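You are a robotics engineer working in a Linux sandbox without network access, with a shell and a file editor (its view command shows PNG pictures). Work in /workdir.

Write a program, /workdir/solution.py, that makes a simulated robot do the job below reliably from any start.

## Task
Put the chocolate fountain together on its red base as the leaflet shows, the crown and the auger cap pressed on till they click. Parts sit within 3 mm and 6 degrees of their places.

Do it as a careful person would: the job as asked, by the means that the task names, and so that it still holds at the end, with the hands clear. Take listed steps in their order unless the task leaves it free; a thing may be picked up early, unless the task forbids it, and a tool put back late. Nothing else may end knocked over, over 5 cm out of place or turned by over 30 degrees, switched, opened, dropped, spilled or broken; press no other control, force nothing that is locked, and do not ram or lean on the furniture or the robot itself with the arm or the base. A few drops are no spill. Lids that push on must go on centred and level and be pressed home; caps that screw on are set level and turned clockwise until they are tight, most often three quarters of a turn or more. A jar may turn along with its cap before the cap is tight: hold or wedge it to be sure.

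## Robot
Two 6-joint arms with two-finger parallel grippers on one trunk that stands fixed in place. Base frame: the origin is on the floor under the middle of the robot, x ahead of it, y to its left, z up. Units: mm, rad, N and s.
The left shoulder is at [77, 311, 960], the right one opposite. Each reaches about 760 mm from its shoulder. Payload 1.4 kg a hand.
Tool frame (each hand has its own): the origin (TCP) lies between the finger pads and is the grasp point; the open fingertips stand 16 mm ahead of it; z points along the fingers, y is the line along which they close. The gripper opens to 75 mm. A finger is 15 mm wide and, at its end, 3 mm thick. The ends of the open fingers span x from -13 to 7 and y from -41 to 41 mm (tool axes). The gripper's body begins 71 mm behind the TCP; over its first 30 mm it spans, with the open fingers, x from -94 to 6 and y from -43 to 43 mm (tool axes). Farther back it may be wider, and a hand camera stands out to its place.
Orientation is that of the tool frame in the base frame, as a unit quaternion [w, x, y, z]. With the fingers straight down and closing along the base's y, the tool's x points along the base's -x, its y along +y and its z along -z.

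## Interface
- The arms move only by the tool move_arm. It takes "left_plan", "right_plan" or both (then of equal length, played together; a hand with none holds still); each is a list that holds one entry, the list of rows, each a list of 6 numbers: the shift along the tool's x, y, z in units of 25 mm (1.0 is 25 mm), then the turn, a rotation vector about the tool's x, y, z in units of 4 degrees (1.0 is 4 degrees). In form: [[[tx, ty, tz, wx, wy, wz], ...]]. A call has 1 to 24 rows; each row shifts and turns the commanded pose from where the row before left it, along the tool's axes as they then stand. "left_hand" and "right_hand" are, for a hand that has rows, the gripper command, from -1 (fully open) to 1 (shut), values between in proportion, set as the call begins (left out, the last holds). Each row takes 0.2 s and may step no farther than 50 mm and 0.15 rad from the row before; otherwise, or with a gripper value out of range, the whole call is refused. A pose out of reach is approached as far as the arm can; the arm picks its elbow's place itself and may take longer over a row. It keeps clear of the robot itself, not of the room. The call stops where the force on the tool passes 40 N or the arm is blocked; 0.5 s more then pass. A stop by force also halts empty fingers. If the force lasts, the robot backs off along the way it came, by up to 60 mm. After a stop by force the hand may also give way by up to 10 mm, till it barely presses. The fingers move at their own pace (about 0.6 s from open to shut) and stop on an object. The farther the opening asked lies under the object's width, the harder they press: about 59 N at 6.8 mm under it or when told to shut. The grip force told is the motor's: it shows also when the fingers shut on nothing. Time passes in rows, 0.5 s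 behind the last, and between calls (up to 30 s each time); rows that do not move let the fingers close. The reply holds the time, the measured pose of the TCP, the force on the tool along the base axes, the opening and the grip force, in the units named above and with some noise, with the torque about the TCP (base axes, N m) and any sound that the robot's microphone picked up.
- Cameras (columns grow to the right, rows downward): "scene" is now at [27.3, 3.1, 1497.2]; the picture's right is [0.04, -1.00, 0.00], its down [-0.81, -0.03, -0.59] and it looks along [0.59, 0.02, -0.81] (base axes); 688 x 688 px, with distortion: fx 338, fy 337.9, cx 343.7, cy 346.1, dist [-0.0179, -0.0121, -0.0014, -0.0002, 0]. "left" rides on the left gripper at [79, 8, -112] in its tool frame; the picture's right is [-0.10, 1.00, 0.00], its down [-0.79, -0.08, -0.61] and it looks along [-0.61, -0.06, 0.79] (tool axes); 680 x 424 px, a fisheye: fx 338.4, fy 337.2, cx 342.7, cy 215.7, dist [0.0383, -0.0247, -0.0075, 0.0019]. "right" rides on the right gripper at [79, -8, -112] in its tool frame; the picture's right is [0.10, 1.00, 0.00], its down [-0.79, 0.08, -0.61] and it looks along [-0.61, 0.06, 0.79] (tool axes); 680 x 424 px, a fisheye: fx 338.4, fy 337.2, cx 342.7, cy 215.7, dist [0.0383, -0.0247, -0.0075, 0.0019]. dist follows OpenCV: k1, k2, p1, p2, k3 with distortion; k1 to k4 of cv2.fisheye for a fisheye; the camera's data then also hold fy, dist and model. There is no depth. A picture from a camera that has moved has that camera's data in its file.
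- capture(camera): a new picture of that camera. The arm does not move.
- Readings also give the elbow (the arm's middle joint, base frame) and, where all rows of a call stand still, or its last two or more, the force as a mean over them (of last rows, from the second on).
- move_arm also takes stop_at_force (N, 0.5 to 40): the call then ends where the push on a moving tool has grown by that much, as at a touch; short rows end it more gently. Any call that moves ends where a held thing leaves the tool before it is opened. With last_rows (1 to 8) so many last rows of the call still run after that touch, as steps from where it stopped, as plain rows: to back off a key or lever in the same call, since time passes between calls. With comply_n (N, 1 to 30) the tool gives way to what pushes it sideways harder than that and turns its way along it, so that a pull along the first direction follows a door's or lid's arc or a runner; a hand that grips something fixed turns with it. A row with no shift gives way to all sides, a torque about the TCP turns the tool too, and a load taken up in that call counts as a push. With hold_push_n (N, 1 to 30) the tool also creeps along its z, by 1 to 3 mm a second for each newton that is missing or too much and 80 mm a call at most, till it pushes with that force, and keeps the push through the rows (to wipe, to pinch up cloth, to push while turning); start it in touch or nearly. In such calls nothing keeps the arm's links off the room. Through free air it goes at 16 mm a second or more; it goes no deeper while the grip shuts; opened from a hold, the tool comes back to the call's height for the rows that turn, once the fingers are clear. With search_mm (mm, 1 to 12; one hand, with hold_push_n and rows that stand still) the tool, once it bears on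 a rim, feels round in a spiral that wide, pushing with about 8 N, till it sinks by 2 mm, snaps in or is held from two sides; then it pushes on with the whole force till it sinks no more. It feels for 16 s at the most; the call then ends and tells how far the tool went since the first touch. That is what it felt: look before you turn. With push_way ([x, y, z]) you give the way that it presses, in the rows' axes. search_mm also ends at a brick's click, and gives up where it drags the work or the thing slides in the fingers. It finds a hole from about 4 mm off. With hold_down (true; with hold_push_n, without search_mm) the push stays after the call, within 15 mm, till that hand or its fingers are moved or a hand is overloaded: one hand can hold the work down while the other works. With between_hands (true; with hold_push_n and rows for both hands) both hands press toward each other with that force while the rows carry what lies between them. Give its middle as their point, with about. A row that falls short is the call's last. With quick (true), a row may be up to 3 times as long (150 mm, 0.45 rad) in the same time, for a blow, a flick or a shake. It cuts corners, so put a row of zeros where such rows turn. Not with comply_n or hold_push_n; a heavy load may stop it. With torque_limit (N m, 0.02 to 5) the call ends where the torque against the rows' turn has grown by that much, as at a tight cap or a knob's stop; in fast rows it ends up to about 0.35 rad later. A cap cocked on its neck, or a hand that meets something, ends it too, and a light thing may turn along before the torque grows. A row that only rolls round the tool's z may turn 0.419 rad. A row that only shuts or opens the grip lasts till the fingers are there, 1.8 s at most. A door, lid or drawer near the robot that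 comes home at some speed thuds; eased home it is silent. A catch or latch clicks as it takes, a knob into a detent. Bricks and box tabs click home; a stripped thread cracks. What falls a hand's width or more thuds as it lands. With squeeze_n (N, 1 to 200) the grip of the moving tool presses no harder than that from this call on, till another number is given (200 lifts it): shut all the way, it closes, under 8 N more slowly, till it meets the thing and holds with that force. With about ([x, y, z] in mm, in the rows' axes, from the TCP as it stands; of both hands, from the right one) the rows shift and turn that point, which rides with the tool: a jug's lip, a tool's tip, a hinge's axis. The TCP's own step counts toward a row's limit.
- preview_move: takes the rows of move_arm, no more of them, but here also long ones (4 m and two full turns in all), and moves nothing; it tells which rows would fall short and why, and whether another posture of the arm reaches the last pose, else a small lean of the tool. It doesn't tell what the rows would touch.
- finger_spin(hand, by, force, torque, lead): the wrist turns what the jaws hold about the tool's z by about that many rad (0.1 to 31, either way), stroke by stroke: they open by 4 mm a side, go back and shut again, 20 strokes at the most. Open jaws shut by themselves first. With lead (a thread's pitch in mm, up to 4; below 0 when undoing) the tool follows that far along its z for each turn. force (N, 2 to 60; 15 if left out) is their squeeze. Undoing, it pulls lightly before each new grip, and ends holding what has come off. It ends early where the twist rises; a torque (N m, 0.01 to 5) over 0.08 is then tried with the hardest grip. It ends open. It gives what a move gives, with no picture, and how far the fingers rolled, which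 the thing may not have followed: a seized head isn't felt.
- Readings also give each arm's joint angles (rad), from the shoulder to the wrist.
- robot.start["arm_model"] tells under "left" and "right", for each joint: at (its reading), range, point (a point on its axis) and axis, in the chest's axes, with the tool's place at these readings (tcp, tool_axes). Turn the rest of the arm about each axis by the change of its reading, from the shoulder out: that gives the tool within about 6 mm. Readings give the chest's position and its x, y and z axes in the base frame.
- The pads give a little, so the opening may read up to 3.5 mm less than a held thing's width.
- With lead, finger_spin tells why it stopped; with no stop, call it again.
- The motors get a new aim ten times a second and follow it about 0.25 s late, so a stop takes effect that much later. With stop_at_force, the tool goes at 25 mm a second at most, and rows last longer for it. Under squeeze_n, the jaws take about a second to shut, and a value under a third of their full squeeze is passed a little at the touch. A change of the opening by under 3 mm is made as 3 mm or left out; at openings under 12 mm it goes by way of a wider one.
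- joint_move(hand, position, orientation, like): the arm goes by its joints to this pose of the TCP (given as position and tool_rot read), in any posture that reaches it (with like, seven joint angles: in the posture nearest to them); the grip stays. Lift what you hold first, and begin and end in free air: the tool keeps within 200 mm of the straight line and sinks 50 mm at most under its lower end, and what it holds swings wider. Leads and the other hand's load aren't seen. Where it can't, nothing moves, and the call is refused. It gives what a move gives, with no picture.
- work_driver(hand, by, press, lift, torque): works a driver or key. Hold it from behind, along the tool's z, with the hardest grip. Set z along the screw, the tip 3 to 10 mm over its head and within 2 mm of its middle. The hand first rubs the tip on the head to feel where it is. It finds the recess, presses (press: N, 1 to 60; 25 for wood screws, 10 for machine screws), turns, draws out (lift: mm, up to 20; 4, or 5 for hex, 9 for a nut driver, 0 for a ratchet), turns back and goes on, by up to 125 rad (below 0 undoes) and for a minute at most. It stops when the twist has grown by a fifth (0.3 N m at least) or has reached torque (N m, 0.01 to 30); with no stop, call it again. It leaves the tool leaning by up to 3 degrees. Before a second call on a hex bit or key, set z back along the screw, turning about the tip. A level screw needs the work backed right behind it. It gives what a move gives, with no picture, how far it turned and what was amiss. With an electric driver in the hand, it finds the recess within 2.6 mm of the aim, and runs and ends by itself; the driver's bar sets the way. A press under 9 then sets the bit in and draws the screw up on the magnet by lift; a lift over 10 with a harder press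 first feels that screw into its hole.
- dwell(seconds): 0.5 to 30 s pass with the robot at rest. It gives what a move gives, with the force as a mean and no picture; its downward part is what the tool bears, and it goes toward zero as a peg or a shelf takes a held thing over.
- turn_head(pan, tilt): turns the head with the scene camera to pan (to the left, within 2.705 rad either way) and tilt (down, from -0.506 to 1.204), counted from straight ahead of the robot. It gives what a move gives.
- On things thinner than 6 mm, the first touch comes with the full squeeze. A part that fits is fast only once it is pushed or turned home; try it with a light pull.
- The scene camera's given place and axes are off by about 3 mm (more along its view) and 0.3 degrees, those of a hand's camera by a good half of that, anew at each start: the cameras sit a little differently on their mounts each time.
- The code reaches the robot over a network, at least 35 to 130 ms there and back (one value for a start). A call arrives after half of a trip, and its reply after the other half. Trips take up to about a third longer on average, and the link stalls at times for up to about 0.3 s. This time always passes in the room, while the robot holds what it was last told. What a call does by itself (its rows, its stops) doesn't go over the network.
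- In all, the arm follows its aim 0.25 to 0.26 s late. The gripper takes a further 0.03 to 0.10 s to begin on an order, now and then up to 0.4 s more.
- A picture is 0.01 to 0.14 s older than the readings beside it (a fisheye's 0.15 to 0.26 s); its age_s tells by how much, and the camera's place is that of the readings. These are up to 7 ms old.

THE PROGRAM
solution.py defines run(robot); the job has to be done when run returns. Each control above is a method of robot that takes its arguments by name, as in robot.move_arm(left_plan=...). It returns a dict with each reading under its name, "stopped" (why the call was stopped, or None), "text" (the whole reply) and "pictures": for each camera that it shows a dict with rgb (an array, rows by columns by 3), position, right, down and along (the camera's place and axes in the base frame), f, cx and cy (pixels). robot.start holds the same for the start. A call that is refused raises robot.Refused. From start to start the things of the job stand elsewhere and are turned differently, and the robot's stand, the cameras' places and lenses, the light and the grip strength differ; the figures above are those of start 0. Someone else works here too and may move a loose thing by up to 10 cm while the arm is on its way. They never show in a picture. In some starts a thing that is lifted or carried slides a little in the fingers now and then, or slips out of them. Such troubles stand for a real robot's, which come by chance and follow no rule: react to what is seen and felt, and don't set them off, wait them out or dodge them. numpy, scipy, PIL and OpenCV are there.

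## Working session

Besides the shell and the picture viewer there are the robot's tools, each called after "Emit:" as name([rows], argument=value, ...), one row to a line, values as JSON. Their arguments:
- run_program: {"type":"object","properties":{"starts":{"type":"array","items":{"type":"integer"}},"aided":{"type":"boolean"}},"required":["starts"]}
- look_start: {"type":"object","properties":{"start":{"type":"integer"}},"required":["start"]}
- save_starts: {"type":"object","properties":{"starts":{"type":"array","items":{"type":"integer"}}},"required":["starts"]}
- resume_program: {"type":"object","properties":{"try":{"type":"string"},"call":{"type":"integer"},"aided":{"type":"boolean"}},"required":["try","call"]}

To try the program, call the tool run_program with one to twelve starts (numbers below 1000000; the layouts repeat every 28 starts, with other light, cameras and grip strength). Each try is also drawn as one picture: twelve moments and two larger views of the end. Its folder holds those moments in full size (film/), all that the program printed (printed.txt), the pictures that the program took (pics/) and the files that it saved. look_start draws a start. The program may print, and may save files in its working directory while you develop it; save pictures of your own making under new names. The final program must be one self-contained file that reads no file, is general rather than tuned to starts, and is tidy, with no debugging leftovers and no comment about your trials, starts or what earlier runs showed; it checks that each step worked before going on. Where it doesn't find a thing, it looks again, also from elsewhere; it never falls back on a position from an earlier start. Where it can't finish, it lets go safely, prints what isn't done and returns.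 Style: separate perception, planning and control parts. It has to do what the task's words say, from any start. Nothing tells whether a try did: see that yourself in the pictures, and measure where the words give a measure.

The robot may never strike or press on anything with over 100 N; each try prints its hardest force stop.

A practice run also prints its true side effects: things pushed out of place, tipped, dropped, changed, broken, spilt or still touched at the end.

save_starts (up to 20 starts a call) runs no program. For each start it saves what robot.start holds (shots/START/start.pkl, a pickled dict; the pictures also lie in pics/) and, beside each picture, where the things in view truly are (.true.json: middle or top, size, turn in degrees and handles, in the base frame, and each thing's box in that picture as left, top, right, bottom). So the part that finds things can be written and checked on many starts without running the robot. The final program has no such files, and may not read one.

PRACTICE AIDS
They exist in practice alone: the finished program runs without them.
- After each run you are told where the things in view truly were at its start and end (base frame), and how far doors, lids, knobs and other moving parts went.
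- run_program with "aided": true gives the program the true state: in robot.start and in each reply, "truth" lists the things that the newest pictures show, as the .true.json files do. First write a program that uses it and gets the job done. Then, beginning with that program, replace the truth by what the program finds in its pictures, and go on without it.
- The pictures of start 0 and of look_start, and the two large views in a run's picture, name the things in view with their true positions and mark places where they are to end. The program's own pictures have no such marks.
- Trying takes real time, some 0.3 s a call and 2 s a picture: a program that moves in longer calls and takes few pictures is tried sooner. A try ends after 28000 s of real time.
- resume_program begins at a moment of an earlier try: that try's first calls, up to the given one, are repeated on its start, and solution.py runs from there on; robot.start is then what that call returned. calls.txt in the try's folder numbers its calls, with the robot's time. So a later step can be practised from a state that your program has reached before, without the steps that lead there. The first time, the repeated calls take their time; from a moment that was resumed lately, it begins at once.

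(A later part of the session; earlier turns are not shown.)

```bash
cd /workdir; ls; wc -l src/*.py; cat build.sh; cat src/0_head.py src/1_models.py
```

```text
build.sh
dev
pics
runs
shots
solution.py
src
start0
   91 src/0_head.py
  248 src/1_models.py
  449 src/2_perception.py
  176 src/3_finding.py
  324 src/4_planning.py
  262 src/5_control.py
  181 src/6_job.py
 1731 total
#!/bin/bash
cd /workdir; cat src/[0-8]_*.py > solution.py; [ "$1" = dev ] && cat dev/wrap.py >> solution.py; python3 -c "import ast;ast.parse(open('solution.py').read())"; wc -l solution.py
"""Puts the chocolate fountain together on its red base.

Models      the parts as bodies of revolution, the arms and the hands
Perception  finds the parts, and fits their outlines to every picture to track
            both the parts and the errors of the arms' readings
Planning    chooses arms, grips, viewpoints and free paths
Control     moves the soft arms onto planned poses and checks every step

Lengths are in mm, angles in rad; poses are 4 x 4 frames in the robot's base frame.
"""
import contextlib
import functools
import itertools
from dataclasses import dataclass

import cv2
import numpy as np
from scipy import ndimage
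from scipy.interpolate import interp1d
from scipy.spatial import ConvexHull
from scipy.spatial.transform import Rotation, Slerp

SIDES = ("left", "right")
DEG = np.pi / 180
UP = np.array([0.0, 0.0, 1.0])


# ============================================================== Geometry

def unit(v):
    v = np.asarray(v, float)
    return v / (np.linalg.norm(v, axis=-1, keepdims=True) + 1e-12)


def turn(rotvec):
    return Rotation.from_rotvec(rotvec).as_matrix()


def rotvec(rotation):
    return Rotation.from_matrix(rotation).as_rotvec()


def frame(position=(0, 0, 0), rotation=np.eye(3)):
    position, rotation = np.asarray(position, float), np.asarray(rotation, float)
    pose = np.zeros(np.broadcast_shapes(position.shape[:-1], rotation.shape[:-2]) + (4, 4))
    pose[..., :3, :3], pose[..., :3, 3], pose[..., 3, 3] = rotation, position, 1
    return pose


def nudge(twist):
    """The frame that is shifted by twist[:3] and turned by twist[3:]."""
    return frame(twist[:3], cv2.Rodrigues(np.array(twist[3:], float))[0])


def inverse(pose):
    back = np.swapaxes(pose[..., :3, :3], -1, -2)
    return frame(-(back @ pose[..., :3, 3:])[..., 0], back)


def apply(pose, points):
    """Points (n x 3) carried by one frame or by a stack of frames."""
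    return np.asarray(points, float) @ np.swapaxes(pose[..., :3, :3], -1, -2) + pose[..., None, :3, 3]


def skew(v):
    return np.array([[0, -v[2], v[1]], [v[2], 0, -v[0]], [-v[1], v[0], 0]])


def adjoint(pose):
    """Takes a twist in the pose's own axes to the axes that the pose is given in."""
    rotation = pose[:3, :3]
    return np.block([[rotation, skew(pose[:3, 3]) @ rotation], [np.zeros((3, 3)), rotation]])


def aligning(start, end):
    """The shortest rotation that takes one direction to another."""
    axis = np.cross(start, end)
    return turn(unit(axis) * np.arctan2(np.linalg.norm(axis), np.dot(start, end)))


def angle_between(a, b):
    return np.arctan2(np.linalg.norm(np.cross(a, b), axis=-1), np.sum(a * b, axis=-1))


def hand_rotation(yaw, tilt):
    """Fingers that close horizontally and lean from the vertical by tilt, towards yaw."""
    yaw, tilt = np.broadcast_arrays(yaw, tilt)
    ahead = np.stack([np.cos(yaw), np.sin(yaw), 0 * yaw], -1)
    along = ahead * np.sin(tilt)[..., None] - UP * np.cos(tilt)[..., None]
    across = np.cross(UP, ahead)
    return np.stack([np.cross(across, along), across, along], -1)


# ============================================================== Models

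TABLE = 730.0

CREASE, SMOOTH, FAINT, UNSEEN = 1, 0, -1, -2


class Shape:
    """A body of revolution about z.

    Its profile runs counter-clockwise through rows (r, z, mark). A CREASE shows as a line from
    any side, a SMOOTH row only as a part of the outline, a FAINT row not at all; behind an
    UNSEEN row, the outline up to the next row is not used either. Showing is the share of the
    lines that is not covered by features which the profile leaves out."""

    def __init__(self, rows, showing=1.0):
        rows, self.showing = np.array(rows, float), showing
        self.start, self.mark = rows[:, :2], rows[:, 2]
        self.end = np.roll(self.start, -1, 0)
        self.normal = unit((self.end - self.start)[:, ::-1] * [1, -1])
        self.radius, self.height = self.start.max(0)

    def surface(self, count):
        """Points on the rings of the profile."""
        a = np.linspace(0, 2 * np.pi, count, endpoint=False)
        return np.vstack([np.c_[r * np.cos(a), r * np.sin(a), np.full(count, z)] for r, z in self.start])

    def outline(self, eye, step):
        """Points on the lines that an eye sees, and the lines' directions."""
        far, bearing = np.hypot(eye[0], eye[1]) + 1e-6, np.arctan2(eye[1], eye[0])
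        points, tangents = [], []
        for i, (r, z) in enumerate(self.start):
            if r == 0 or self.mark[i] < SMOOTH:
                continue
            a = np.linspace(0, 2 * np.pi, max(12, int(2 * np.pi * r / step)), endpoint=False)
            before, after = (n[0] * (far * np.cos(a) - r) + n[1] * (eye[2] - z) > 0
                             for n in (self.normal[i - 1], self.normal[i]))
            a = a[(before != after) | (before & (self.mark[i] == CREASE))] + bearing
            points.append(np.c_[r * np.cos(a), r * np.sin(a), np.full(len(a), z)])
            tangents.append(np.c_[-np.sin(a), np.cos(a), 0 * a])
        for start, end, n, mark in zip(self.start, self.end, self.normal, self.mark):
            if n[0] < 0.05 or mark == UNSEEN:
                continue
            grazing = (n[0] * start[0] + n[1] * (start[1] - eye[2])) / (n[0] * far)
            if abs(grazing) >= 1:
                continue
            count = max(1, int(np.linalg.norm(end - start) / step))
            rz = start + ((np.arange(count) + 0.5) / count)[:, None] * (end - start)
            for a in bearing + np.arccos(grazing) * np.array([1, -1]):
                plane = np.array([[np.cos(a), np.sin(a), 0], UP])
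                points.append(rz @ plane)
                tangents.append(np.tile(unit(end - start) @ plane, (count, 1)))
        return np.vstack(points), np.vstack(tangents)

    def hides(self, points, eye, skip=1.5):
        """Which of the points the body hides from the eye."""
        length = np.linalg.norm(eye - points, axis=1, keepdims=True)
        ray = (eye - points) / length
        dr, dz = (self.end - self.start).T
        dz = np.where(np.abs(dz) < 1e-3, 1e-3, dz)
        r0 = self.start[:, 0] + dr / dz * (points[:, 2:] - self.start[:, 1])
        r1 = dr / dz * ray[:, 2:]
        a = np.sum(ray[:, :2] ** 2, 1, keepdims=True) - r1 * r1 + 1e-12
        b = np.sum(points[:, :2] * ray[:, :2], 1, keepdims=True) - r0 * r1
        c = np.sum(points[:, :2] ** 2, 1, keepdims=True) - r0 * r0
        root = np.sqrt(np.maximum(b * b - a * c, 0))
        hidden = np.zeros(len(points), bool)
        for t in ((-b - root) / a, (-b + root) / a):
            share = (points[:, 2:] + t * ray[:, 2:] - self.start[:, 1]) / dz
            hidden |= np.any((root > 0) & (t > skip) & (t < length) & (share >= 0) & (share <= 1), 1)
        return hidden


class OpenFingers:
    """The edges of the fully open fingers that their own camera sees, in the tool frame."""

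    showing = 1.0
    OUTER = [(7, 39.65, 13), (7, 41.2, 5), (7, 42.85, -5), (7, 45.05, -15), (7, 49.4, -25), (7, 57.7, -45)]
    INNER = [(-6.8, 37.5, 13), (-14.3, 37.5, 5), (-24.7, 37.5, -10), (-40.4, 37.5, -35)]

    def outline(self, eye, step):
        points, tangents = [], []
        for edge, sign in itertools.product((self.OUTER, self.INNER), (1, -1)):
            for start, end in itertools.pairwise(np.array(edge) * [1, sign, 1]):
                count = int(np.linalg.norm(end - start) / step)
                points += list(np.linspace(start, end, count, endpoint=False))
                tangents += [unit(end - start)] * count
        return np.array(points), np.array(tangents)


def tier(radius, skirt):
    return Shape([(radius, 0, CREASE)] + [(r, z, SMOOTH) for r, z in skirt] + [
        (21.4, 14.9, CREASE), (21.3, 26.7, CREASE), (18.2, 26.7, CREASE), (18.3, 12.7, SMOOTH),
        (radius - 2, 0, FAINT)])


SHAPES = {
    "base": Shape([(0, 0, SMOOTH), (66.5, 0.5, CREASE), (69.3, 4.3, SMOOTH), (69, 41, SMOOTH),
                   (65.5, 50.5, SMOOTH), (58.8, 55.9, SMOOTH), (56, 57.9, CREASE), (11.7, 58.2, CREASE),
                   (11.4, 70.5, SMOOTH), (3.9, 70.5, FAINT), (3.8, 83.3, SMOOTH), (0, 83.3, SMOOTH)]),
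    "basin": Shape([(13.3, 0, FAINT), (58.4, -0.3, SMOOTH), (66, 3.3, SMOOTH), (71.9, 7.6, SMOOTH),
                    (76.7, 16.8, SMOOTH), (79.9, 29, CREASE), (79.1, 29, FAINT), (68.8, 6.9, CREASE),
                    (59.4, 2, CREASE), (22.1, 1.8, CREASE), (22.2, 12.5, CREASE), (21.7, 29.5, CREASE),
                    (19.4, 29.2, SMOOTH), (18.6, 14, CREASE), (13.2, 12.4, CREASE)], showing=0.9),
    "auger": Shape([(0, 0, SMOOTH), (12.7, 0, CREASE), (12.7, 14.3, FAINT), (5, 14.3, FAINT),
                    (5, 122, FAINT), (4.9, 145.3, CREASE), (3, 145.3, FAINT), (2.9, 157.5, SMOOTH),
                    (0, 157.5, SMOOTH)], showing=0.75),
    "tower": Shape([(17.5, 0, CREASE), (17.5, 42.1, FAINT), (20.9, 42.1, FAINT), (20.9, 45.3, CREASE),
                    (17.5, 45.5, CREASE), (17.5, 133.4, FAINT), (14.9, 133.5, CREASE), (14.9, 0, SMOOTH)]),
    "large tier": tier(54.8, [(50.1, 5.7), (37.8, 11.7)]),
    "medium tier": tier(43.8, [(40.4, 5.9), (32.1, 12.3)]),
    "small tier": tier(33.8, [(31.8, 5.8), (27, 12.3)]),
    "spacer": Shape([(21.8, 0, CREASE), (21.8, 15.5, SMOOTH), (18.5, 15.3, SMOOTH), (18.6, 0.2, CREASE)]),
    "crown": Shape([(21.4, 0, CREASE), (21.5, 10.2, CREASE), (21.8, 13, CREASE), (27.7, 23.5, CREASE),
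                    (25.8, 23.4, FAINT), (19.2, 13, CREASE), (15.1, 12.5, CREASE), (15, 10, FAINT),
                    (18.3, 10, FAINT), (18.3, 0, FAINT)], showing=0.9),
    "cap": Shape([(0, 0, SMOOTH), (10.7, 0, CREASE), (10.7, 18.7, SMOOTH), (7.9, 22.5, SMOOTH),
                  (4.2, 24.6, SMOOTH), (0, 25.2, SMOOTH)]),
    "stand": Shape([(0, 0, SMOOTH), (27.8, 0.2, CREASE), (27.8, 9.5, CREASE), (4, 9.5, UNSEEN),
                    (4, 22, FAINT), (0, 22, SMOOTH)]),
    "fingers": OpenFingers(),
}

# Rings (r, z) on each part's surface, and their colour.
COLOURS = {
    "base": [(69.5, 25, "red"), (63, 53.5, "red"), (40, 58.5, "steel")],
    "basin": [(45, 3, "steel"), (72, 18, "steel")],
    "large tier": [(36, 12.5, "steel"), (46, 8, "steel")],
    "medium tier": [(33, 12.5, "steel")],
    "small tier": [(26, 13, "steel")],
    "crown": [(22, 19, "steel")],
    "spacer": [(22, 8, "dark"), (18.2, 8, "dark")],
    "tower": [(14.5, 122, "dark")],
    "cap": [(10.8, 9, "red"), (5, 24.5, "red")],
    "stand": [(21, 10, "wood")],
}


class Kinematics:
    """A six-joint arm: a vertical axis, three parallel ones, and two that meet in the wrist."""

    def __init__(self, model, chest):
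        used = [0, 1, 3, 4, 5, 6]
        self.rest = frame(np.add(model["tcp"], chest),
                          Rotation.from_matrix(np.transpose(model["tool_axes"])).as_matrix())
        self.points = np.array(model["point"])[used] + chest
        axes, along = unit(np.array(model["axis"])[used]), self.rest[:3, 2]
        self.points[4] += axes[4] * np.dot(self.points[5] - self.points[4], axes[4])
        link = unit(self.points[4] - self.points[3])
        sense = np.sign([axes[0] @ UP, 1, 1, 1, axes[4] @ np.cross(axes[1], link), axes[5] @ along])
        self.axes = axes * sense[:, None]
        self.at = np.array(model["at"])[used] * sense
        self.limits = np.sort(np.array(model["range"])[used] * sense[:, None])
        self.foot = self.points[0]
        self.wrist = apply(inverse(self.rest), self.points[4:5])[0]
        outward = np.cross(axes[1], UP)
        self.bearing = np.arctan2(outward[1], outward[0])
        flat = (self.points[:5] - self.foot) @ (UP + 1j * outward)
        self.shoulder, (self.upper, self.lower, self.link) = flat[1], np.diff(flat[1:])
        self.bend_axis = self.rest[:3, :3].T @ self.axes[4]
        self.bend_at = np.arcsin(along @ np.cross(self.axes[4], link))

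    def links(self, q):
        """How each link has moved from its place in the model."""
        change, moved = np.asarray(q) - self.at, [np.eye(4)]
        for i, (axis, point) in enumerate(zip(self.axes, self.points)):
            k, a = skew(axis), change[..., i, None, None]
            rotation = np.eye(3) + np.sin(a) * k + (1 - np.cos(a)) * (k @ k)
            moved.append(moved[-1] @ frame(point - rotation @ point, rotation))
        return np.stack(moved[1:], -3)

    def tool(self, q):
        return self.links(q)[..., 5, :, :] @ self.rest

    def skeleton(self, q):
        """A point on each joint's axis, and the axes."""
        links = self.links(q)
        points = np.einsum("...ijk,ik->...ij", links[..., :3, :3], self.points) + links[..., :3, 3]
        return points, np.einsum("...ijk,ik->...ij", links[..., :3, :3], self.axes)

    def joints(self, pose):
        """The joint angles of a pose, elbow up; NaN where it is too far."""
        wrist = apply(pose, [self.wrist])[..., 0, :] - self.foot
        bearing = np.arctan2(wrist[..., 1], wrist[..., 0])
        outward = np.stack([np.cos(bearing), np.sin(bearing), 0 * bearing], -1)
        plane, pitch_axis, along = UP + 1j * outward, np.cross(UP, outward), pose[..., :3, 2]
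        link = np.sum(along * plane, -1)
        link = link / np.abs(link)
        span = np.sum(wrist * plane, -1) - self.shoulder - link * abs(self.link)
        a, b, c = abs(self.upper), abs(self.lower), np.abs(span)
        with np.errstate(invalid="ignore"):
            upper = span * np.exp(-1j * np.arccos((a * a + c * c - b * b) / (2 * a * c)))
            lower = span * np.exp(1j * np.arccos((b * b + c * c - a * a) / (2 * b * c)))
            pitches = [np.angle(upper / self.upper), np.angle(lower / self.lower), np.angle(link / self.link)]
        link = UP * link.real[..., None] + outward * link.imag[..., None]
        bend_axis = np.cross(pitch_axis, link)
        bend = np.arcsin(np.sum(along * np.cross(bend_axis, link), -1)) - self.bend_at
        rolled = pose[..., :3, :3] @ self.bend_axis
        roll = np.arctan2(np.sum(np.cross(bend_axis, rolled) * along, -1), np.sum(bend_axis * rolled, -1))
        return self.at + np.stack([bearing - self.bearing, pitches[0], pitches[1] - pitches[0],
                                   pitches[2] - pitches[1], bend, roll], -1)

    def margin(self, q):
        """How far a posture is from the joints' ends, a stretched elbow and a flat wrist."""
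        spare = np.array([[0.1, 0.1, 0.45, 0.1, 0.3, 0.1], [0.1, 0.1, 0.3, 0.1, 0.3, 0.1]])
        return np.minimum(q - self.limits[:, 0] - spare[0], self.limits[:, 1] - spare[1] - q).min(-1)

    def torques(self, q):
        """Roughly what the arm's weight loads each joint with, in N m."""
        points, axes = self.skeleton(q)
        centres = np.vstack([(points[1:4] + points[2:5]) / 2, points[5] + 20 * axes[5]])
        weights = -9.81e-3 * np.array([1.3, 1.0, 0.4, 1.0])[:, None] * UP
        carried = np.arange(6)[:, None] <= [1, 2, 3, 5]
        moments = np.cross(centres - points[:, None], weights)
        return np.einsum("jk,jkl,jl->j", carried, moments, axes)

    def levers(self, q):
        """What each joint is loaded with by a newton that pushes the tool up, in N m."""
        points, axes = self.skeleton(q)
        return np.sum(np.cross(self.tool(q)[:3, 3] - points, UP) * axes, 1) / 1000


def box(xs, ys, zs):
    return np.array(list(itertools.product(xs, ys, zs)), float)


# The plate that both arms stand on, as the corners of a box.
PLATE = np.array([[-90, -430, 825], [160, 430, 866]])


def hand_pieces(gap):
    """The hand as convex pieces in the tool frame: two fingers, rail, motor, camera, bracket."""
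    finger = np.array([(7, 0, 16), (7, 3, 16), (-3, 0, 16), (-3, 3, 16), (-13, 0, 5), (-13, 4, 5),
                       (7, 0, -55), (7, 25, -52), (-64, 0, -47), (-64, 25, -52)]) + [0, gap / 2, 0]
    wide = max(46, gap / 2 + 25)
    return [finger, finger * [1, -1, 1],
            box((-94, 8), (-wide, wide), (-55, -95)), box((-74, -14), (-30, 30), (-95, -190)),
            box((67, 95), (-21, 21), (-100, -130)), box((-14, 70), (-10, 10), (-118, -140))]


def link_balls(kinematics, q):
    """Balls (centres, radii) round the arm from its shoulder to its wrist."""
    joints = kinematics.skeleton(q)[0]
    shares = np.linspace(0, 1, 6)[:, None]
    limbs = [joints[..., i, None, :] * (1 - shares) + joints[..., i + 1, None, :] * shares for i in (1, 2)]
    return np.concatenate(limbs + [joints[..., 4:5, :]], -2), np.r_[[55] * 6, [50] * 6, 58]
```

```bash
cd /workdir; cat src/2_perception.py
```

```text
# ============================================================== Perception

class View:
    """A picture, its lens and its edges."""

    DIRECTIONS = 12

    def __init__(self, camera, picture):
        self.camera = camera
        axes = np.transpose([picture["right"], picture["down"], picture["along"]])
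        self.given = frame(picture["position"], Rotation.from_matrix(axes).as_matrix())
        self.focal = np.array([picture["f"], picture["fy"]])
        self.centre = np.array([picture["cx"], picture["cy"]])
        self.dist, self.fisheye = picture["dist"], picture["model"] == "fisheye"
        self.rgb = picture["rgb"].astype(np.float32)
        self.size = np.array(self.rgb.shape[1::-1])
        self.smooth = cv2.GaussianBlur(self.rgb, (0, 0), 0.6)
        self.edge_maps = {}

    def pixels(self, points):
        """Where points that are given in the camera's axes show."""
        k, (x, y, z) = self.dist, np.moveaxis(points, -1, 0)
        if self.fisheye:
            r = np.hypot(x, y) + 1e-9
            t = np.arctan2(r, z)
            gain = t * np.polyval([k[3], k[2], k[1], k[0], 1], t * t) / r
            return np.stack([x * gain, y * gain], -1) * self.focal + self.centre
        x, y = x / np.maximum(z, 1), y / np.maximum(z, 1)
        r2 = np.minimum(x * x + y * y, 3)
        gain = 1 + r2 * (k[0] + r2 * (k[1] + r2 * k[4]))
        return np.stack([x * gain + 2 * k[2] * x * y + k[3] * (r2 + 2 * x * x),
                         y * gain + k[2] * (r2 + 2 * y * y) + 2 * k[3] * x * y], -1) * self.focal + self.centre

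    def shows(self, points):
        pixels = self.pixels(points)
        inside = np.all((pixels > 4) & (pixels < self.size - 5), -1)
        return inside & (angle_between(points, UP) < 58 * DEG)

    def normals(self, points, tangents):
        along = unit(self.pixels(points + 0.1 * tangents) - self.pixels(points))
        return along[:, ::-1] * [-1, 1]

    def edge_map(self, slack):
        """For each direction, how much each pixel looks like an edge, give or take slack pixels."""
        if slack not in self.edge_maps:
            if slack:
                disc = cv2.getStructuringElement(cv2.MORPH_ELLIPSE, (2 * slack + 1,) * 2)
                maps = [cv2.GaussianBlur(cv2.dilate(m, disc), (0, 0), 0.6 * slack) for m in self.edge_map(0)]
            else:
                image = cv2.GaussianBlur(22 * np.sqrt(self.rgb + 8), (0, 0), 0.9)
                gx, gy = (cv2.Sobel(image, cv2.CV_32F, *d, scale=1 / 8) for d in ((1, 0), (0, 1)))
                xx, xy, yy = (cv2.transform(m, np.full((1, 3), 1 / 3)) for m in (gx * gx, gx * gy, gy * gy))
                power = xx + yy + 1e-6
                clear = np.sqrt(power) / (np.sqrt(power) + 4)
                maps = []
                for a in np.arange(self.DIRECTIONS) * np.pi / self.DIRECTIONS:
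                    c, s = np.float32(np.cos(a)), np.float32(np.sin(a))
                    share = (c * c * xx + 2 * c * s * xy + s * s * yy) / power
                    maps.append(clear * (np.square(np.square(share)) - 0.27))
            self.edge_maps[slack] = np.array(maps)
        return self.edge_maps[slack]

    def edginess(self, pixels, normals, slack=0):
        """The edge map's value for line points; pixels may hold many placings of the same points."""
        direction = np.rint(np.arctan2(normals[:, 1], normals[:, 0]) / np.pi * self.DIRECTIONS).astype(int)
        u, v = (np.clip(pixels[..., i] + 0.5, 0, self.size[i] - 1).astype(np.int32) for i in (0, 1))
        return self.edge_map(slack)[direction % self.DIRECTIONS, v, u]

    def nearest_edges(self, pixels, normals, reach):
        """How far along its normal each line point has an edge, its strength, and whether it runs along the line."""
        joined = (np.linalg.norm(np.diff(pixels, axis=0), axis=1) < 5) & (np.sum(normals[1:] * normals[:-1], 1) > 0.85)
        index = np.arange(len(pixels))
        before, after = index - np.r_[False, joined], index + np.r_[joined, False]

        def along_lines(values):
            for _ in range(2):
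                values = (values[before] + values + values[after]) / 3
            return values

        step = 0.5
        offsets = np.arange(-reach - 1, reach + 1.01, step)
        tangents, profile = normals[:, ::-1] * [-1, 1], 0
        for aside in (-0.8, 0.8):
            grid = (pixels + aside * tangents)[:, None] + offsets[:, None] * normals[:, None]
            profile = profile + cv2.remap(self.smooth, grid.astype(np.float32), None, cv2.INTER_CUBIC,
                                          borderMode=cv2.BORDER_REPLICATE) / 2
        slope = np.sqrt(np.mean(along_lines(profile[:, 2:] - profile[:, :-2]) ** 2, 2)) / (2 * step)
        a, b, c = slope[:, :-2], slope[:, 1:-1], slope[:, 2:]
        peak = (b >= a) & (b > c)
        offsets = offsets[2:-2] + peak * step * 0.5 * (a - c) / np.minimum(a - 2 * b + c, -1e-6)
        best = np.argmax(peak * b / (b + 4) * np.exp(-0.5 * (offsets / (0.6 * reach)) ** 2), 1)
        offsets, strength = offsets[index, best], (b * peak)[index, best]
        parallel = along_lines(self.edginess(pixels + offsets[:, None] * normals, normals)) > 0.05
        return offsets, strength, parallel


class Belief:
    """A Gaussian over named blocks of numbers."""

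    def __init__(self):
        self.mean, self.cov, self.blocks = np.zeros(0), np.zeros((0, 0)), {}

    def reset(self, name, sigma, mean=0.0):
        """Makes a block independent of the rest; sigma is a vector or a root of the covariance."""
        root = np.diag(sigma) if np.ndim(sigma) == 1 else sigma
        if name not in self.blocks:
            self.blocks[name] = np.arange(len(root)) + len(self.mean)
            self.mean, self.cov = np.pad(self.mean, (0, len(root))), np.pad(self.cov, (0, len(root)))
        self.fade(self.blocks[name], 0, root @ root.T)
        self.mean[self.blocks[name]] = mean

    def fade(self, index, keep, noise):
        """Scales some of the numbers by keep and adds noise with the given covariance."""
        scale = np.ones(len(self.mean))
        scale[index] = keep
        self.mean, self.cov = self.mean * scale, self.cov * np.outer(scale, scale)
        self.cov[np.ix_(index, index)] += noise


class ArmState:
    """An arm's readings and a model of how its true pose differs from them.

    The errors are six rows of six: joint offsets, sag under load, play, slack that changes with
    the posture, and the misplacement of the arm's foot and of the camera on the hand."""

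    SIGMA = np.array([np.array([1, 1, 1, 3.5, 1.5, 3.5]) * DEG,
                      np.array([0, 0.03, 0.08, 0.3, 0.7, 0]) * DEG,
                      np.array([0.08, 0.03, 0.03, 0.04, 0.05, 0.05]) * DEG,
                      np.array([0.05, 0.05, 0.05, 0.08, 0.08, 0.08]) * DEG,
                      [12, 12, 12, 0.3 * DEG, 0.8 * DEG, 0.3 * DEG],
                      [1.1, 1.1, 2.2, 0.25 * DEG, 0.25 * DEG, 0.25 * DEG]])
    USUAL = np.array([[0] * 6, [0, 0.04, 0, 0.4, 0.5, 0], [0.12, 0.01, 0.01, 0.02, 0.05, 0.05],
                      [0] * 6, [0] * 6, [0] * 6]) * DEG
    PLAY = 0.12 * DEG

    def __init__(self, side, start, belief):
        self.side, self.belief = side, belief
        self.kinematics = Kinematics(start["arm_model"][side], start["chest position"])
        self.mount = inverse(self.kinematics.rest) @ View(side, start["pictures"][side]).given
        belief.reset(side, self.SIGMA.ravel(), self.USUAL.ravel())
        self.block = belief.blocks[side]
        self.q, self.lag = self.kinematics.at, np.zeros(6)
        self.push = 0.0     # with which the tool bears down on something, in N
        self.read(start)

    def read(self, reply):
        w, x, y, z = reply[self.side + "_tool_rot"]
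        self.gap = reply[self.side + "_finger_gap"]
        self.force = np.array(reply[self.side + "_force"])
        self.move_to(frame(reply[self.side + "_position"], Rotation.from_quat([x, y, z, w]).as_matrix()))

    def move_to(self, reading):
        q = self.kinematics.joints(reading)
        q = q if np.all(np.isfinite(q)) else self.q
        travel = q - self.q
        keep = np.exp(-np.abs(travel) / 0.2 - np.linalg.norm(travel) / 1.0)
        self.belief.fade(self.block[18:24], keep, np.diag((1 - keep ** 2) * self.SIGMA[3] ** 2))
        self.reading, self.q, self.lag = reading, q, np.clip(self.lag - travel / self.PLAY, -1, 1)
        self.weight, self.levers = self.kinematics.torques(q), self.kinematics.levers(q)
        self.leftover = inverse(self.kinematics.tool(q)) @ reading

    @property
    def load(self):
        return self.weight + self.push * self.levers

    def errors(self, mean):
        """The joints' errors, and the frame by which the whole arm is misplaced."""
        offset, sag, play, slack, stand, _ = mean[self.block].reshape(6, 6)
        foot = frame(self.kinematics.foot)
        return offset + sag * self.load + play * self.lag + slack, foot @ nudge(stand) @ inverse(foot)

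    def tool(self, mean):
        """The true pose of the tool, and how it twists with each number of the belief."""
        bent, stand = self.errors(mean)
        points, axes = self.kinematics.skeleton(self.q + bent)
        screws = adjoint(stand) @ np.vstack([np.cross(points, axes).T, axes.T])
        jacobian = np.zeros((6, len(mean)))
        jacobian[:, self.block[:30]] = np.hstack([screws, screws * self.load, screws * self.lag, screws,
                                                  adjoint(frame(self.kinematics.foot))])
        return stand @ self.kinematics.tool(self.q + bent) @ self.leftover, jacobian

    def camera(self, mean):
        pose, jacobian = self.tool(mean)
        pose = pose @ self.mount @ nudge(mean[self.block[30:]])
        jacobian[:, self.block[30:]] = adjoint(pose)
        return pose, jacobian

    def joints_for(self, pose):
        """What the joints read when the tool truly has the pose (or each of a stack of poses)."""
        bent, stand = self.errors(self.belief.mean)
        return self.kinematics.joints(inverse(stand) @ pose @ inverse(self.leftover)) - bent

    def true_tool(self, q):
        bent, stand = self.errors(self.belief.mean)
        return stand @ self.kinematics.tool(q + bent) @ self.leftover


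def spread(aside, height, lean):
    return np.array([aside, aside, height, lean * DEG, lean * DEG, 0])


# How unsure a part's pose is when it has just been found or let go, and how much it may
# shift from one look to the next.
ON_TABLE, ON_PEG, SETTLING = spread(4, 0.3, 0.1), spread(0.6, 0.5, 1), spread(1, 1.5, 1.2)
HELD_CREEP, STACK_CREEP = spread(0.1, 0.15, 0.15), spread(0.08, 0.03, 0.08)
IN_FINGERS = np.array([1.8, 0.5, 1.8, 0.7 * DEG, 3 * DEG, 0.7 * DEG])


@dataclass(eq=False)
class Part:
    """A thing with a known shape that rests in the room, on another part or in a hand."""
    kind: str
    nominal: np.ndarray = None
    parent: object = None

    @property
    def shape(self):
        return SHAPES[self.kind]


@dataclass
class Fit:
    """How well a part's lines lie on a picture's edges, and how unlikely that place was."""
    points: int
    quality: float
    surprise: float

    @property
    def good(self):
        return self.quality > 0.45 + 0.6 / np.sqrt(self.points) and self.surprise < 30


class World:
    """What is known of the arms, the cameras and the parts."""

    SPACING = 3.0
    FEWEST = 14

    def __init__(self, start):
        self.belief, self.parts = Belief(), []
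        self.belief.reset("scene", [3, 3, 10, 0.4 * DEG, 0.4 * DEG, 0.4 * DEG])
        self.belief.reset("misfit", np.zeros(6))
        self.arms = {side: ArmState(side, start, self.belief) for side in SIDES}
        self.random = np.random.default_rng(0)

    def read(self, reply):
        for arm in self.arms.values():
            arm.read(reply)

    def put(self, part, pose, sigma, parent=None):
        """From now on the part is taken to rest on parent, at about this pose."""
        if part not in self.parts:
            self.parts.append(part)
        part.parent, part.nominal = parent, inverse(self.pose(parent)) @ pose
        self.belief.reset(part, sigma)

    def forget(self, part):
        """The part's place is no longer known, nor that of what rests on it."""
        for other in self.carried(part):
            self.forget(other)
        self.parts.remove(part)

    def carried(self, carrier):
        return [part for part in self.parts if part.parent is carrier]

    def take(self, part, arm, doubt=1):
        """From now on the part is taken to be centred between the arm's fingers."""
        held = inverse(self.pose(arm)) @ self.pose(part)
        held = frame(held[:3, 3] * [1, 0, 1], aligning(held[:3, 2], unit(held[:3, 2] * [1, 0, 1])) @ held[:3, :3])
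        self.put(part, self.pose(arm) @ held, adjoint(inverse(held)) * IN_FINGERS * doubt, arm)

    def loosen(self, part, sigma):
        self.belief.fade(self.belief.blocks[part], 1, np.diag(sigma ** 2))

    def room(self, spots):
        """How far each spot on the table is from the nearest part that stands on it."""
        return np.min([np.linalg.norm(self.pose(part)[:2, 3] - spots[..., :2], axis=-1) - part.shape.radius
                       for part in self.carried(None)] + [np.full(spots.shape[:-1], np.inf)], 0)

    def locate(self, thing, mean):
        """The pose of a part, a tool or a view's camera, with its jacobian."""
        if thing is None:
            return np.eye(4), np.zeros((6, len(mean)))
        if isinstance(thing, ArmState):
            return thing.tool(mean)
        if isinstance(thing, Part):
            pose, jacobian = self.locate(thing.parent, mean)
            block = self.belief.blocks[thing]
            pose = pose @ thing.nominal @ nudge(mean[block])
            jacobian[:, block] = adjoint(pose)
            return pose, jacobian
        if thing.camera in self.arms:
            return self.arms[thing.camera].camera(mean)
        block, place = self.belief.blocks["scene"], frame(thing.given[:3, 3])
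        jacobian = np.zeros((6, len(mean)))
        jacobian[:, block] = adjoint(place)
        return place @ nudge(mean[block]) @ inverse(place) @ thing.given, jacobian

    def pose(self, thing):
        return self.locate(thing, self.belief.mean)[0]

    def held(self, part):
        """A part's pose in the frame of what carries it."""
        return part.nominal @ nudge(self.belief.mean[self.belief.blocks[part]])

    def hider(self, eye):
        """A function that tells which points the parts and the arms hide from the eye."""
        bodies = [(part.shape, inverse(self.pose(part))) for part in self.parts]
        hulls, balls = [ConvexHull(box(*PLATE.T)).equations], []
        for arm in self.arms.values():
            tool = self.pose(arm)
            for piece in hand_pieces(arm.gap):
                planes = ConvexHull(apply(tool, piece)).equations - [0, 0, 0, 1.5]
                if np.max(planes @ np.r_[eye, 1]) > 0:
                    hulls.append(planes)
            balls += zip(*link_balls(arm.kinematics, arm.q))

        def hidden(points):
            rays = points - eye
            result = np.zeros(len(points), bool)

            def passes(centre, radius):
                share = np.clip(rays @ (centre - eye) / np.sum(rays * rays, 1), 0, 1)
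                return np.linalg.norm(eye + share[:, None] * rays - centre, axis=1) < radius

            for centre, radius in balls:
                result |= passes(centre, radius)
            for shape, back in bodies:
                middle = apply(inverse(back), [UP * shape.height / 2])[0]
                near = ~result & passes(middle, np.hypot(shape.radius, shape.height / 2))
                if near.any():
                    result[near] = shape.hides(apply(back, points[near]), apply(back, [eye])[0])
            for planes in hulls:
                a, b = points @ planes[:, :3].T + planes[:, 3], planes @ np.r_[eye, 1]
                share = a / np.where(a == b, 1e-9, a - b)
                result |= np.where(a > b, share, 0).max(1).clip(0) < np.where(a < b, share, 1).min(1).clip(None, 1)
            return result

        return hidden

    def lines(self, view, part, hidden):
        """The points of the part's lines that the view should show, and their directions."""
        pose = self.pose(part)
        seen = inverse(self.pose(view)) @ pose
        eye = inverse(seen)[:3, 3]
        points, tangents = part.shape.outline(eye, self.SPACING * np.linalg.norm(eye) / view.focal[0])
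        keep = view.shows(apply(seen, points))
        keep[keep] = ~hidden(apply(pose, points[keep]))
        return points[keep], tangents[keep]

    def project(self, view, part, points, tangents, mean):
        """Pixels and normals of line points, how they move with the part's twist, and that twist's jacobian."""
        (camera, camera_jacobian), (pose, jacobian) = self.locate(view, mean), self.locate(part, mean)
        misfit = self.belief.blocks["misfit"]
        jacobian = adjoint(inverse(pose)) @ (jacobian - camera_jacobian)
        jacobian[:, misfit] = np.eye(6)
        seen = inverse(camera) @ pose @ nudge(mean[misfit])
        spots = apply(seen, points)
        pixels = view.pixels(spots)
        shift = np.stack([view.pixels(spots + 0.01 * axis) - pixels for axis in seen[:3, :3].T], -1) / 0.01
        motion = np.concatenate([shift, np.cross(points[:, None], shift)], -1)
        return pixels, view.normals(spots, tangents @ seen[:3, :3].T), motion, jacobian

    def search(self, view, pixels, normals, motion):
        """The likeliest placing of the lines on the edges, in units of the columns of motion."""
        pick = slice(None, None, 1 + len(pixels) // 120)
        pixels, normals, motion = pixels[pick], normals[pick], motion[pick]
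        _, spread, modes = np.linalg.svd(np.einsum("nik,ni->nk", motion, normals), full_matrices=False)
        spread /= np.sqrt(len(pixels))
        if spread[0] < 0.5:
            return np.zeros(6)
        motion = (motion @ modes.T).reshape(-1, 6).astype(np.float32)
        best, scatter = np.zeros((1, 6)), np.full(6, 1.4)
        for slack in [s for s in (2, 1) if spread[0] > 2 * s] + [0, 0]:
            count = int(np.clip(60 * np.prod(np.maximum(1, spread * scatter / (1 + slack))), 400, 12000))
            noise = self.random.normal(size=(count, 6)) * scatter * (spread > 0.3)
            trials = np.vstack([best, best[np.arange(count) % len(best)] + noise])
            placed = pixels.astype(np.float32) + (trials.astype(np.float32) @ motion.T).reshape(len(trials), -1, 2)
            score = view.edginess(placed, normals, slack).mean(1) - 0.004 * np.sum(trials ** 2, 1)
            best = trials[np.argsort(-score)[:4 + 12 * slack]]
            scatter = np.minimum(1, (0.5 + 0.6 * slack) / (spread + 1e-9))
        return best[0] @ modes

    def fit(self, view, part, hidden):
        """Fits a part's lines to the view. A good fit goes into the belief; None: it is not in sight."""
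        belief = self.belief
        points, tangents = self.lines(view, part, hidden)
        if len(points) < self.FEWEST:
            return None
        eye = (inverse(self.pose(part)) @ self.pose(view))[:3, 3] - points.mean(0)
        pixel, size = np.linalg.norm(eye) / view.focal[0], np.sqrt(points.var(0).sum())
        blurred = np.r_[0.15 * pixel, 0.15 * pixel, 0.25 * pixel * np.linalg.norm(eye) / size, [0.2 * pixel / size] * 3]
        belief.reset("misfit", adjoint(frame(points.mean(0), aligning(UP, unit(eye)))) * blurred)

        pixels, normals, motion, jacobian = self.project(view, part, points, tangents, belief.mean)
        variances, axes = np.linalg.eigh(jacobian @ belief.cov @ jacobian.T)
        sigmas = np.sqrt(np.maximum(variances, 1e-12))
        pull = axes @ (self.search(view, pixels, normals, motion @ (axes * sigmas)) / sigmas)
        mean = belief.mean + belief.cov @ jacobian.T @ pull
        for reach in (3, 2, 2, 1.5):
            pixels, normals, motion, jacobian = self.project(view, part, points, tangents, mean)
            offsets, strength, parallel = view.nearest_edges(pixels, normals, reach)
            across = np.einsum("nik,ni->nk", motion, normals)
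            target = offsets + across @ jacobian @ (mean - belief.mean)
            spread, left = jacobian @ belief.cov @ jacobian.T, offsets
            for _ in range(4):
                weight = strength ** 2 / (strength ** 2 + 9) / (1 + (3.5 * left / reach) ** 2) ** 2
                information = (across.T * weight) @ across
                damping = np.linalg.inv(np.eye(6) + information @ spread)
                pull = damping @ (across.T * weight) @ target
                left = target - across @ spread @ pull
            mean = belief.mean + belief.cov @ jacobian.T @ pull
        on_edge = (np.abs(left) < 0.9) & (strength > 1.2) & parallel
        result = Fit(len(points), np.mean(on_edge) / part.shape.showing, pull @ spread @ pull)
        if result.good:
            gain = belief.cov @ jacobian.T
            belief.mean, belief.cov = mean, belief.cov - gain @ damping @ information @ gain.T
            belief.cov = (belief.cov + belief.cov.T) / 2
        return result

    def fit_fingers(self, view):
        """Finds how a camera sits on its hand from the outline of the open fingers."""
        fingers = Part("fingers", np.eye(4), self.arms[view.camera])
        self.belief.reset(fingers, np.zeros(6))
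        return self.fit(view, fingers, lambda points: np.zeros(len(points), bool))

    def observe(self, view):
        """Fits every part in sight; returns a Fit for each."""
        if view.camera in self.arms:
            arm = self.arms[view.camera]
            arm.move_to(view.given @ inverse(arm.mount))
        hidden = self.hider(self.pose(view)[:3, 3])
        counts = {part: len(self.lines(view, part, hidden)[0]) for part in self.parts}
        order = sorted((part for part in self.parts if counts[part] >= self.FEWEST), key=counts.get, reverse=True)
        prior, outcomes = (self.belief.mean, self.belief.cov), []
        for first in order[:3]:
            self.belief.mean, self.belief.cov = prior[0].copy(), prior[1].copy()
            fits = {part: self.fit(view, part, hidden) for part in sorted(order, key=lambda p: p is not first)}
            fits = {part: fit for part, fit in fits.items() if fit}
            support = sum(np.sqrt(fit.points) for fit in fits.values() if fit.good)
            outcomes.append((support, fits, self.belief.mean, self.belief.cov))
            if support >= 0.6 * sum(np.sqrt(fit.points) for fit in fits.values()):
                break
        if not outcomes:
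            return {}
        _, fits, self.belief.mean, self.belief.cov = max(outcomes, key=lambda outcome: outcome[0])
        return fits
```

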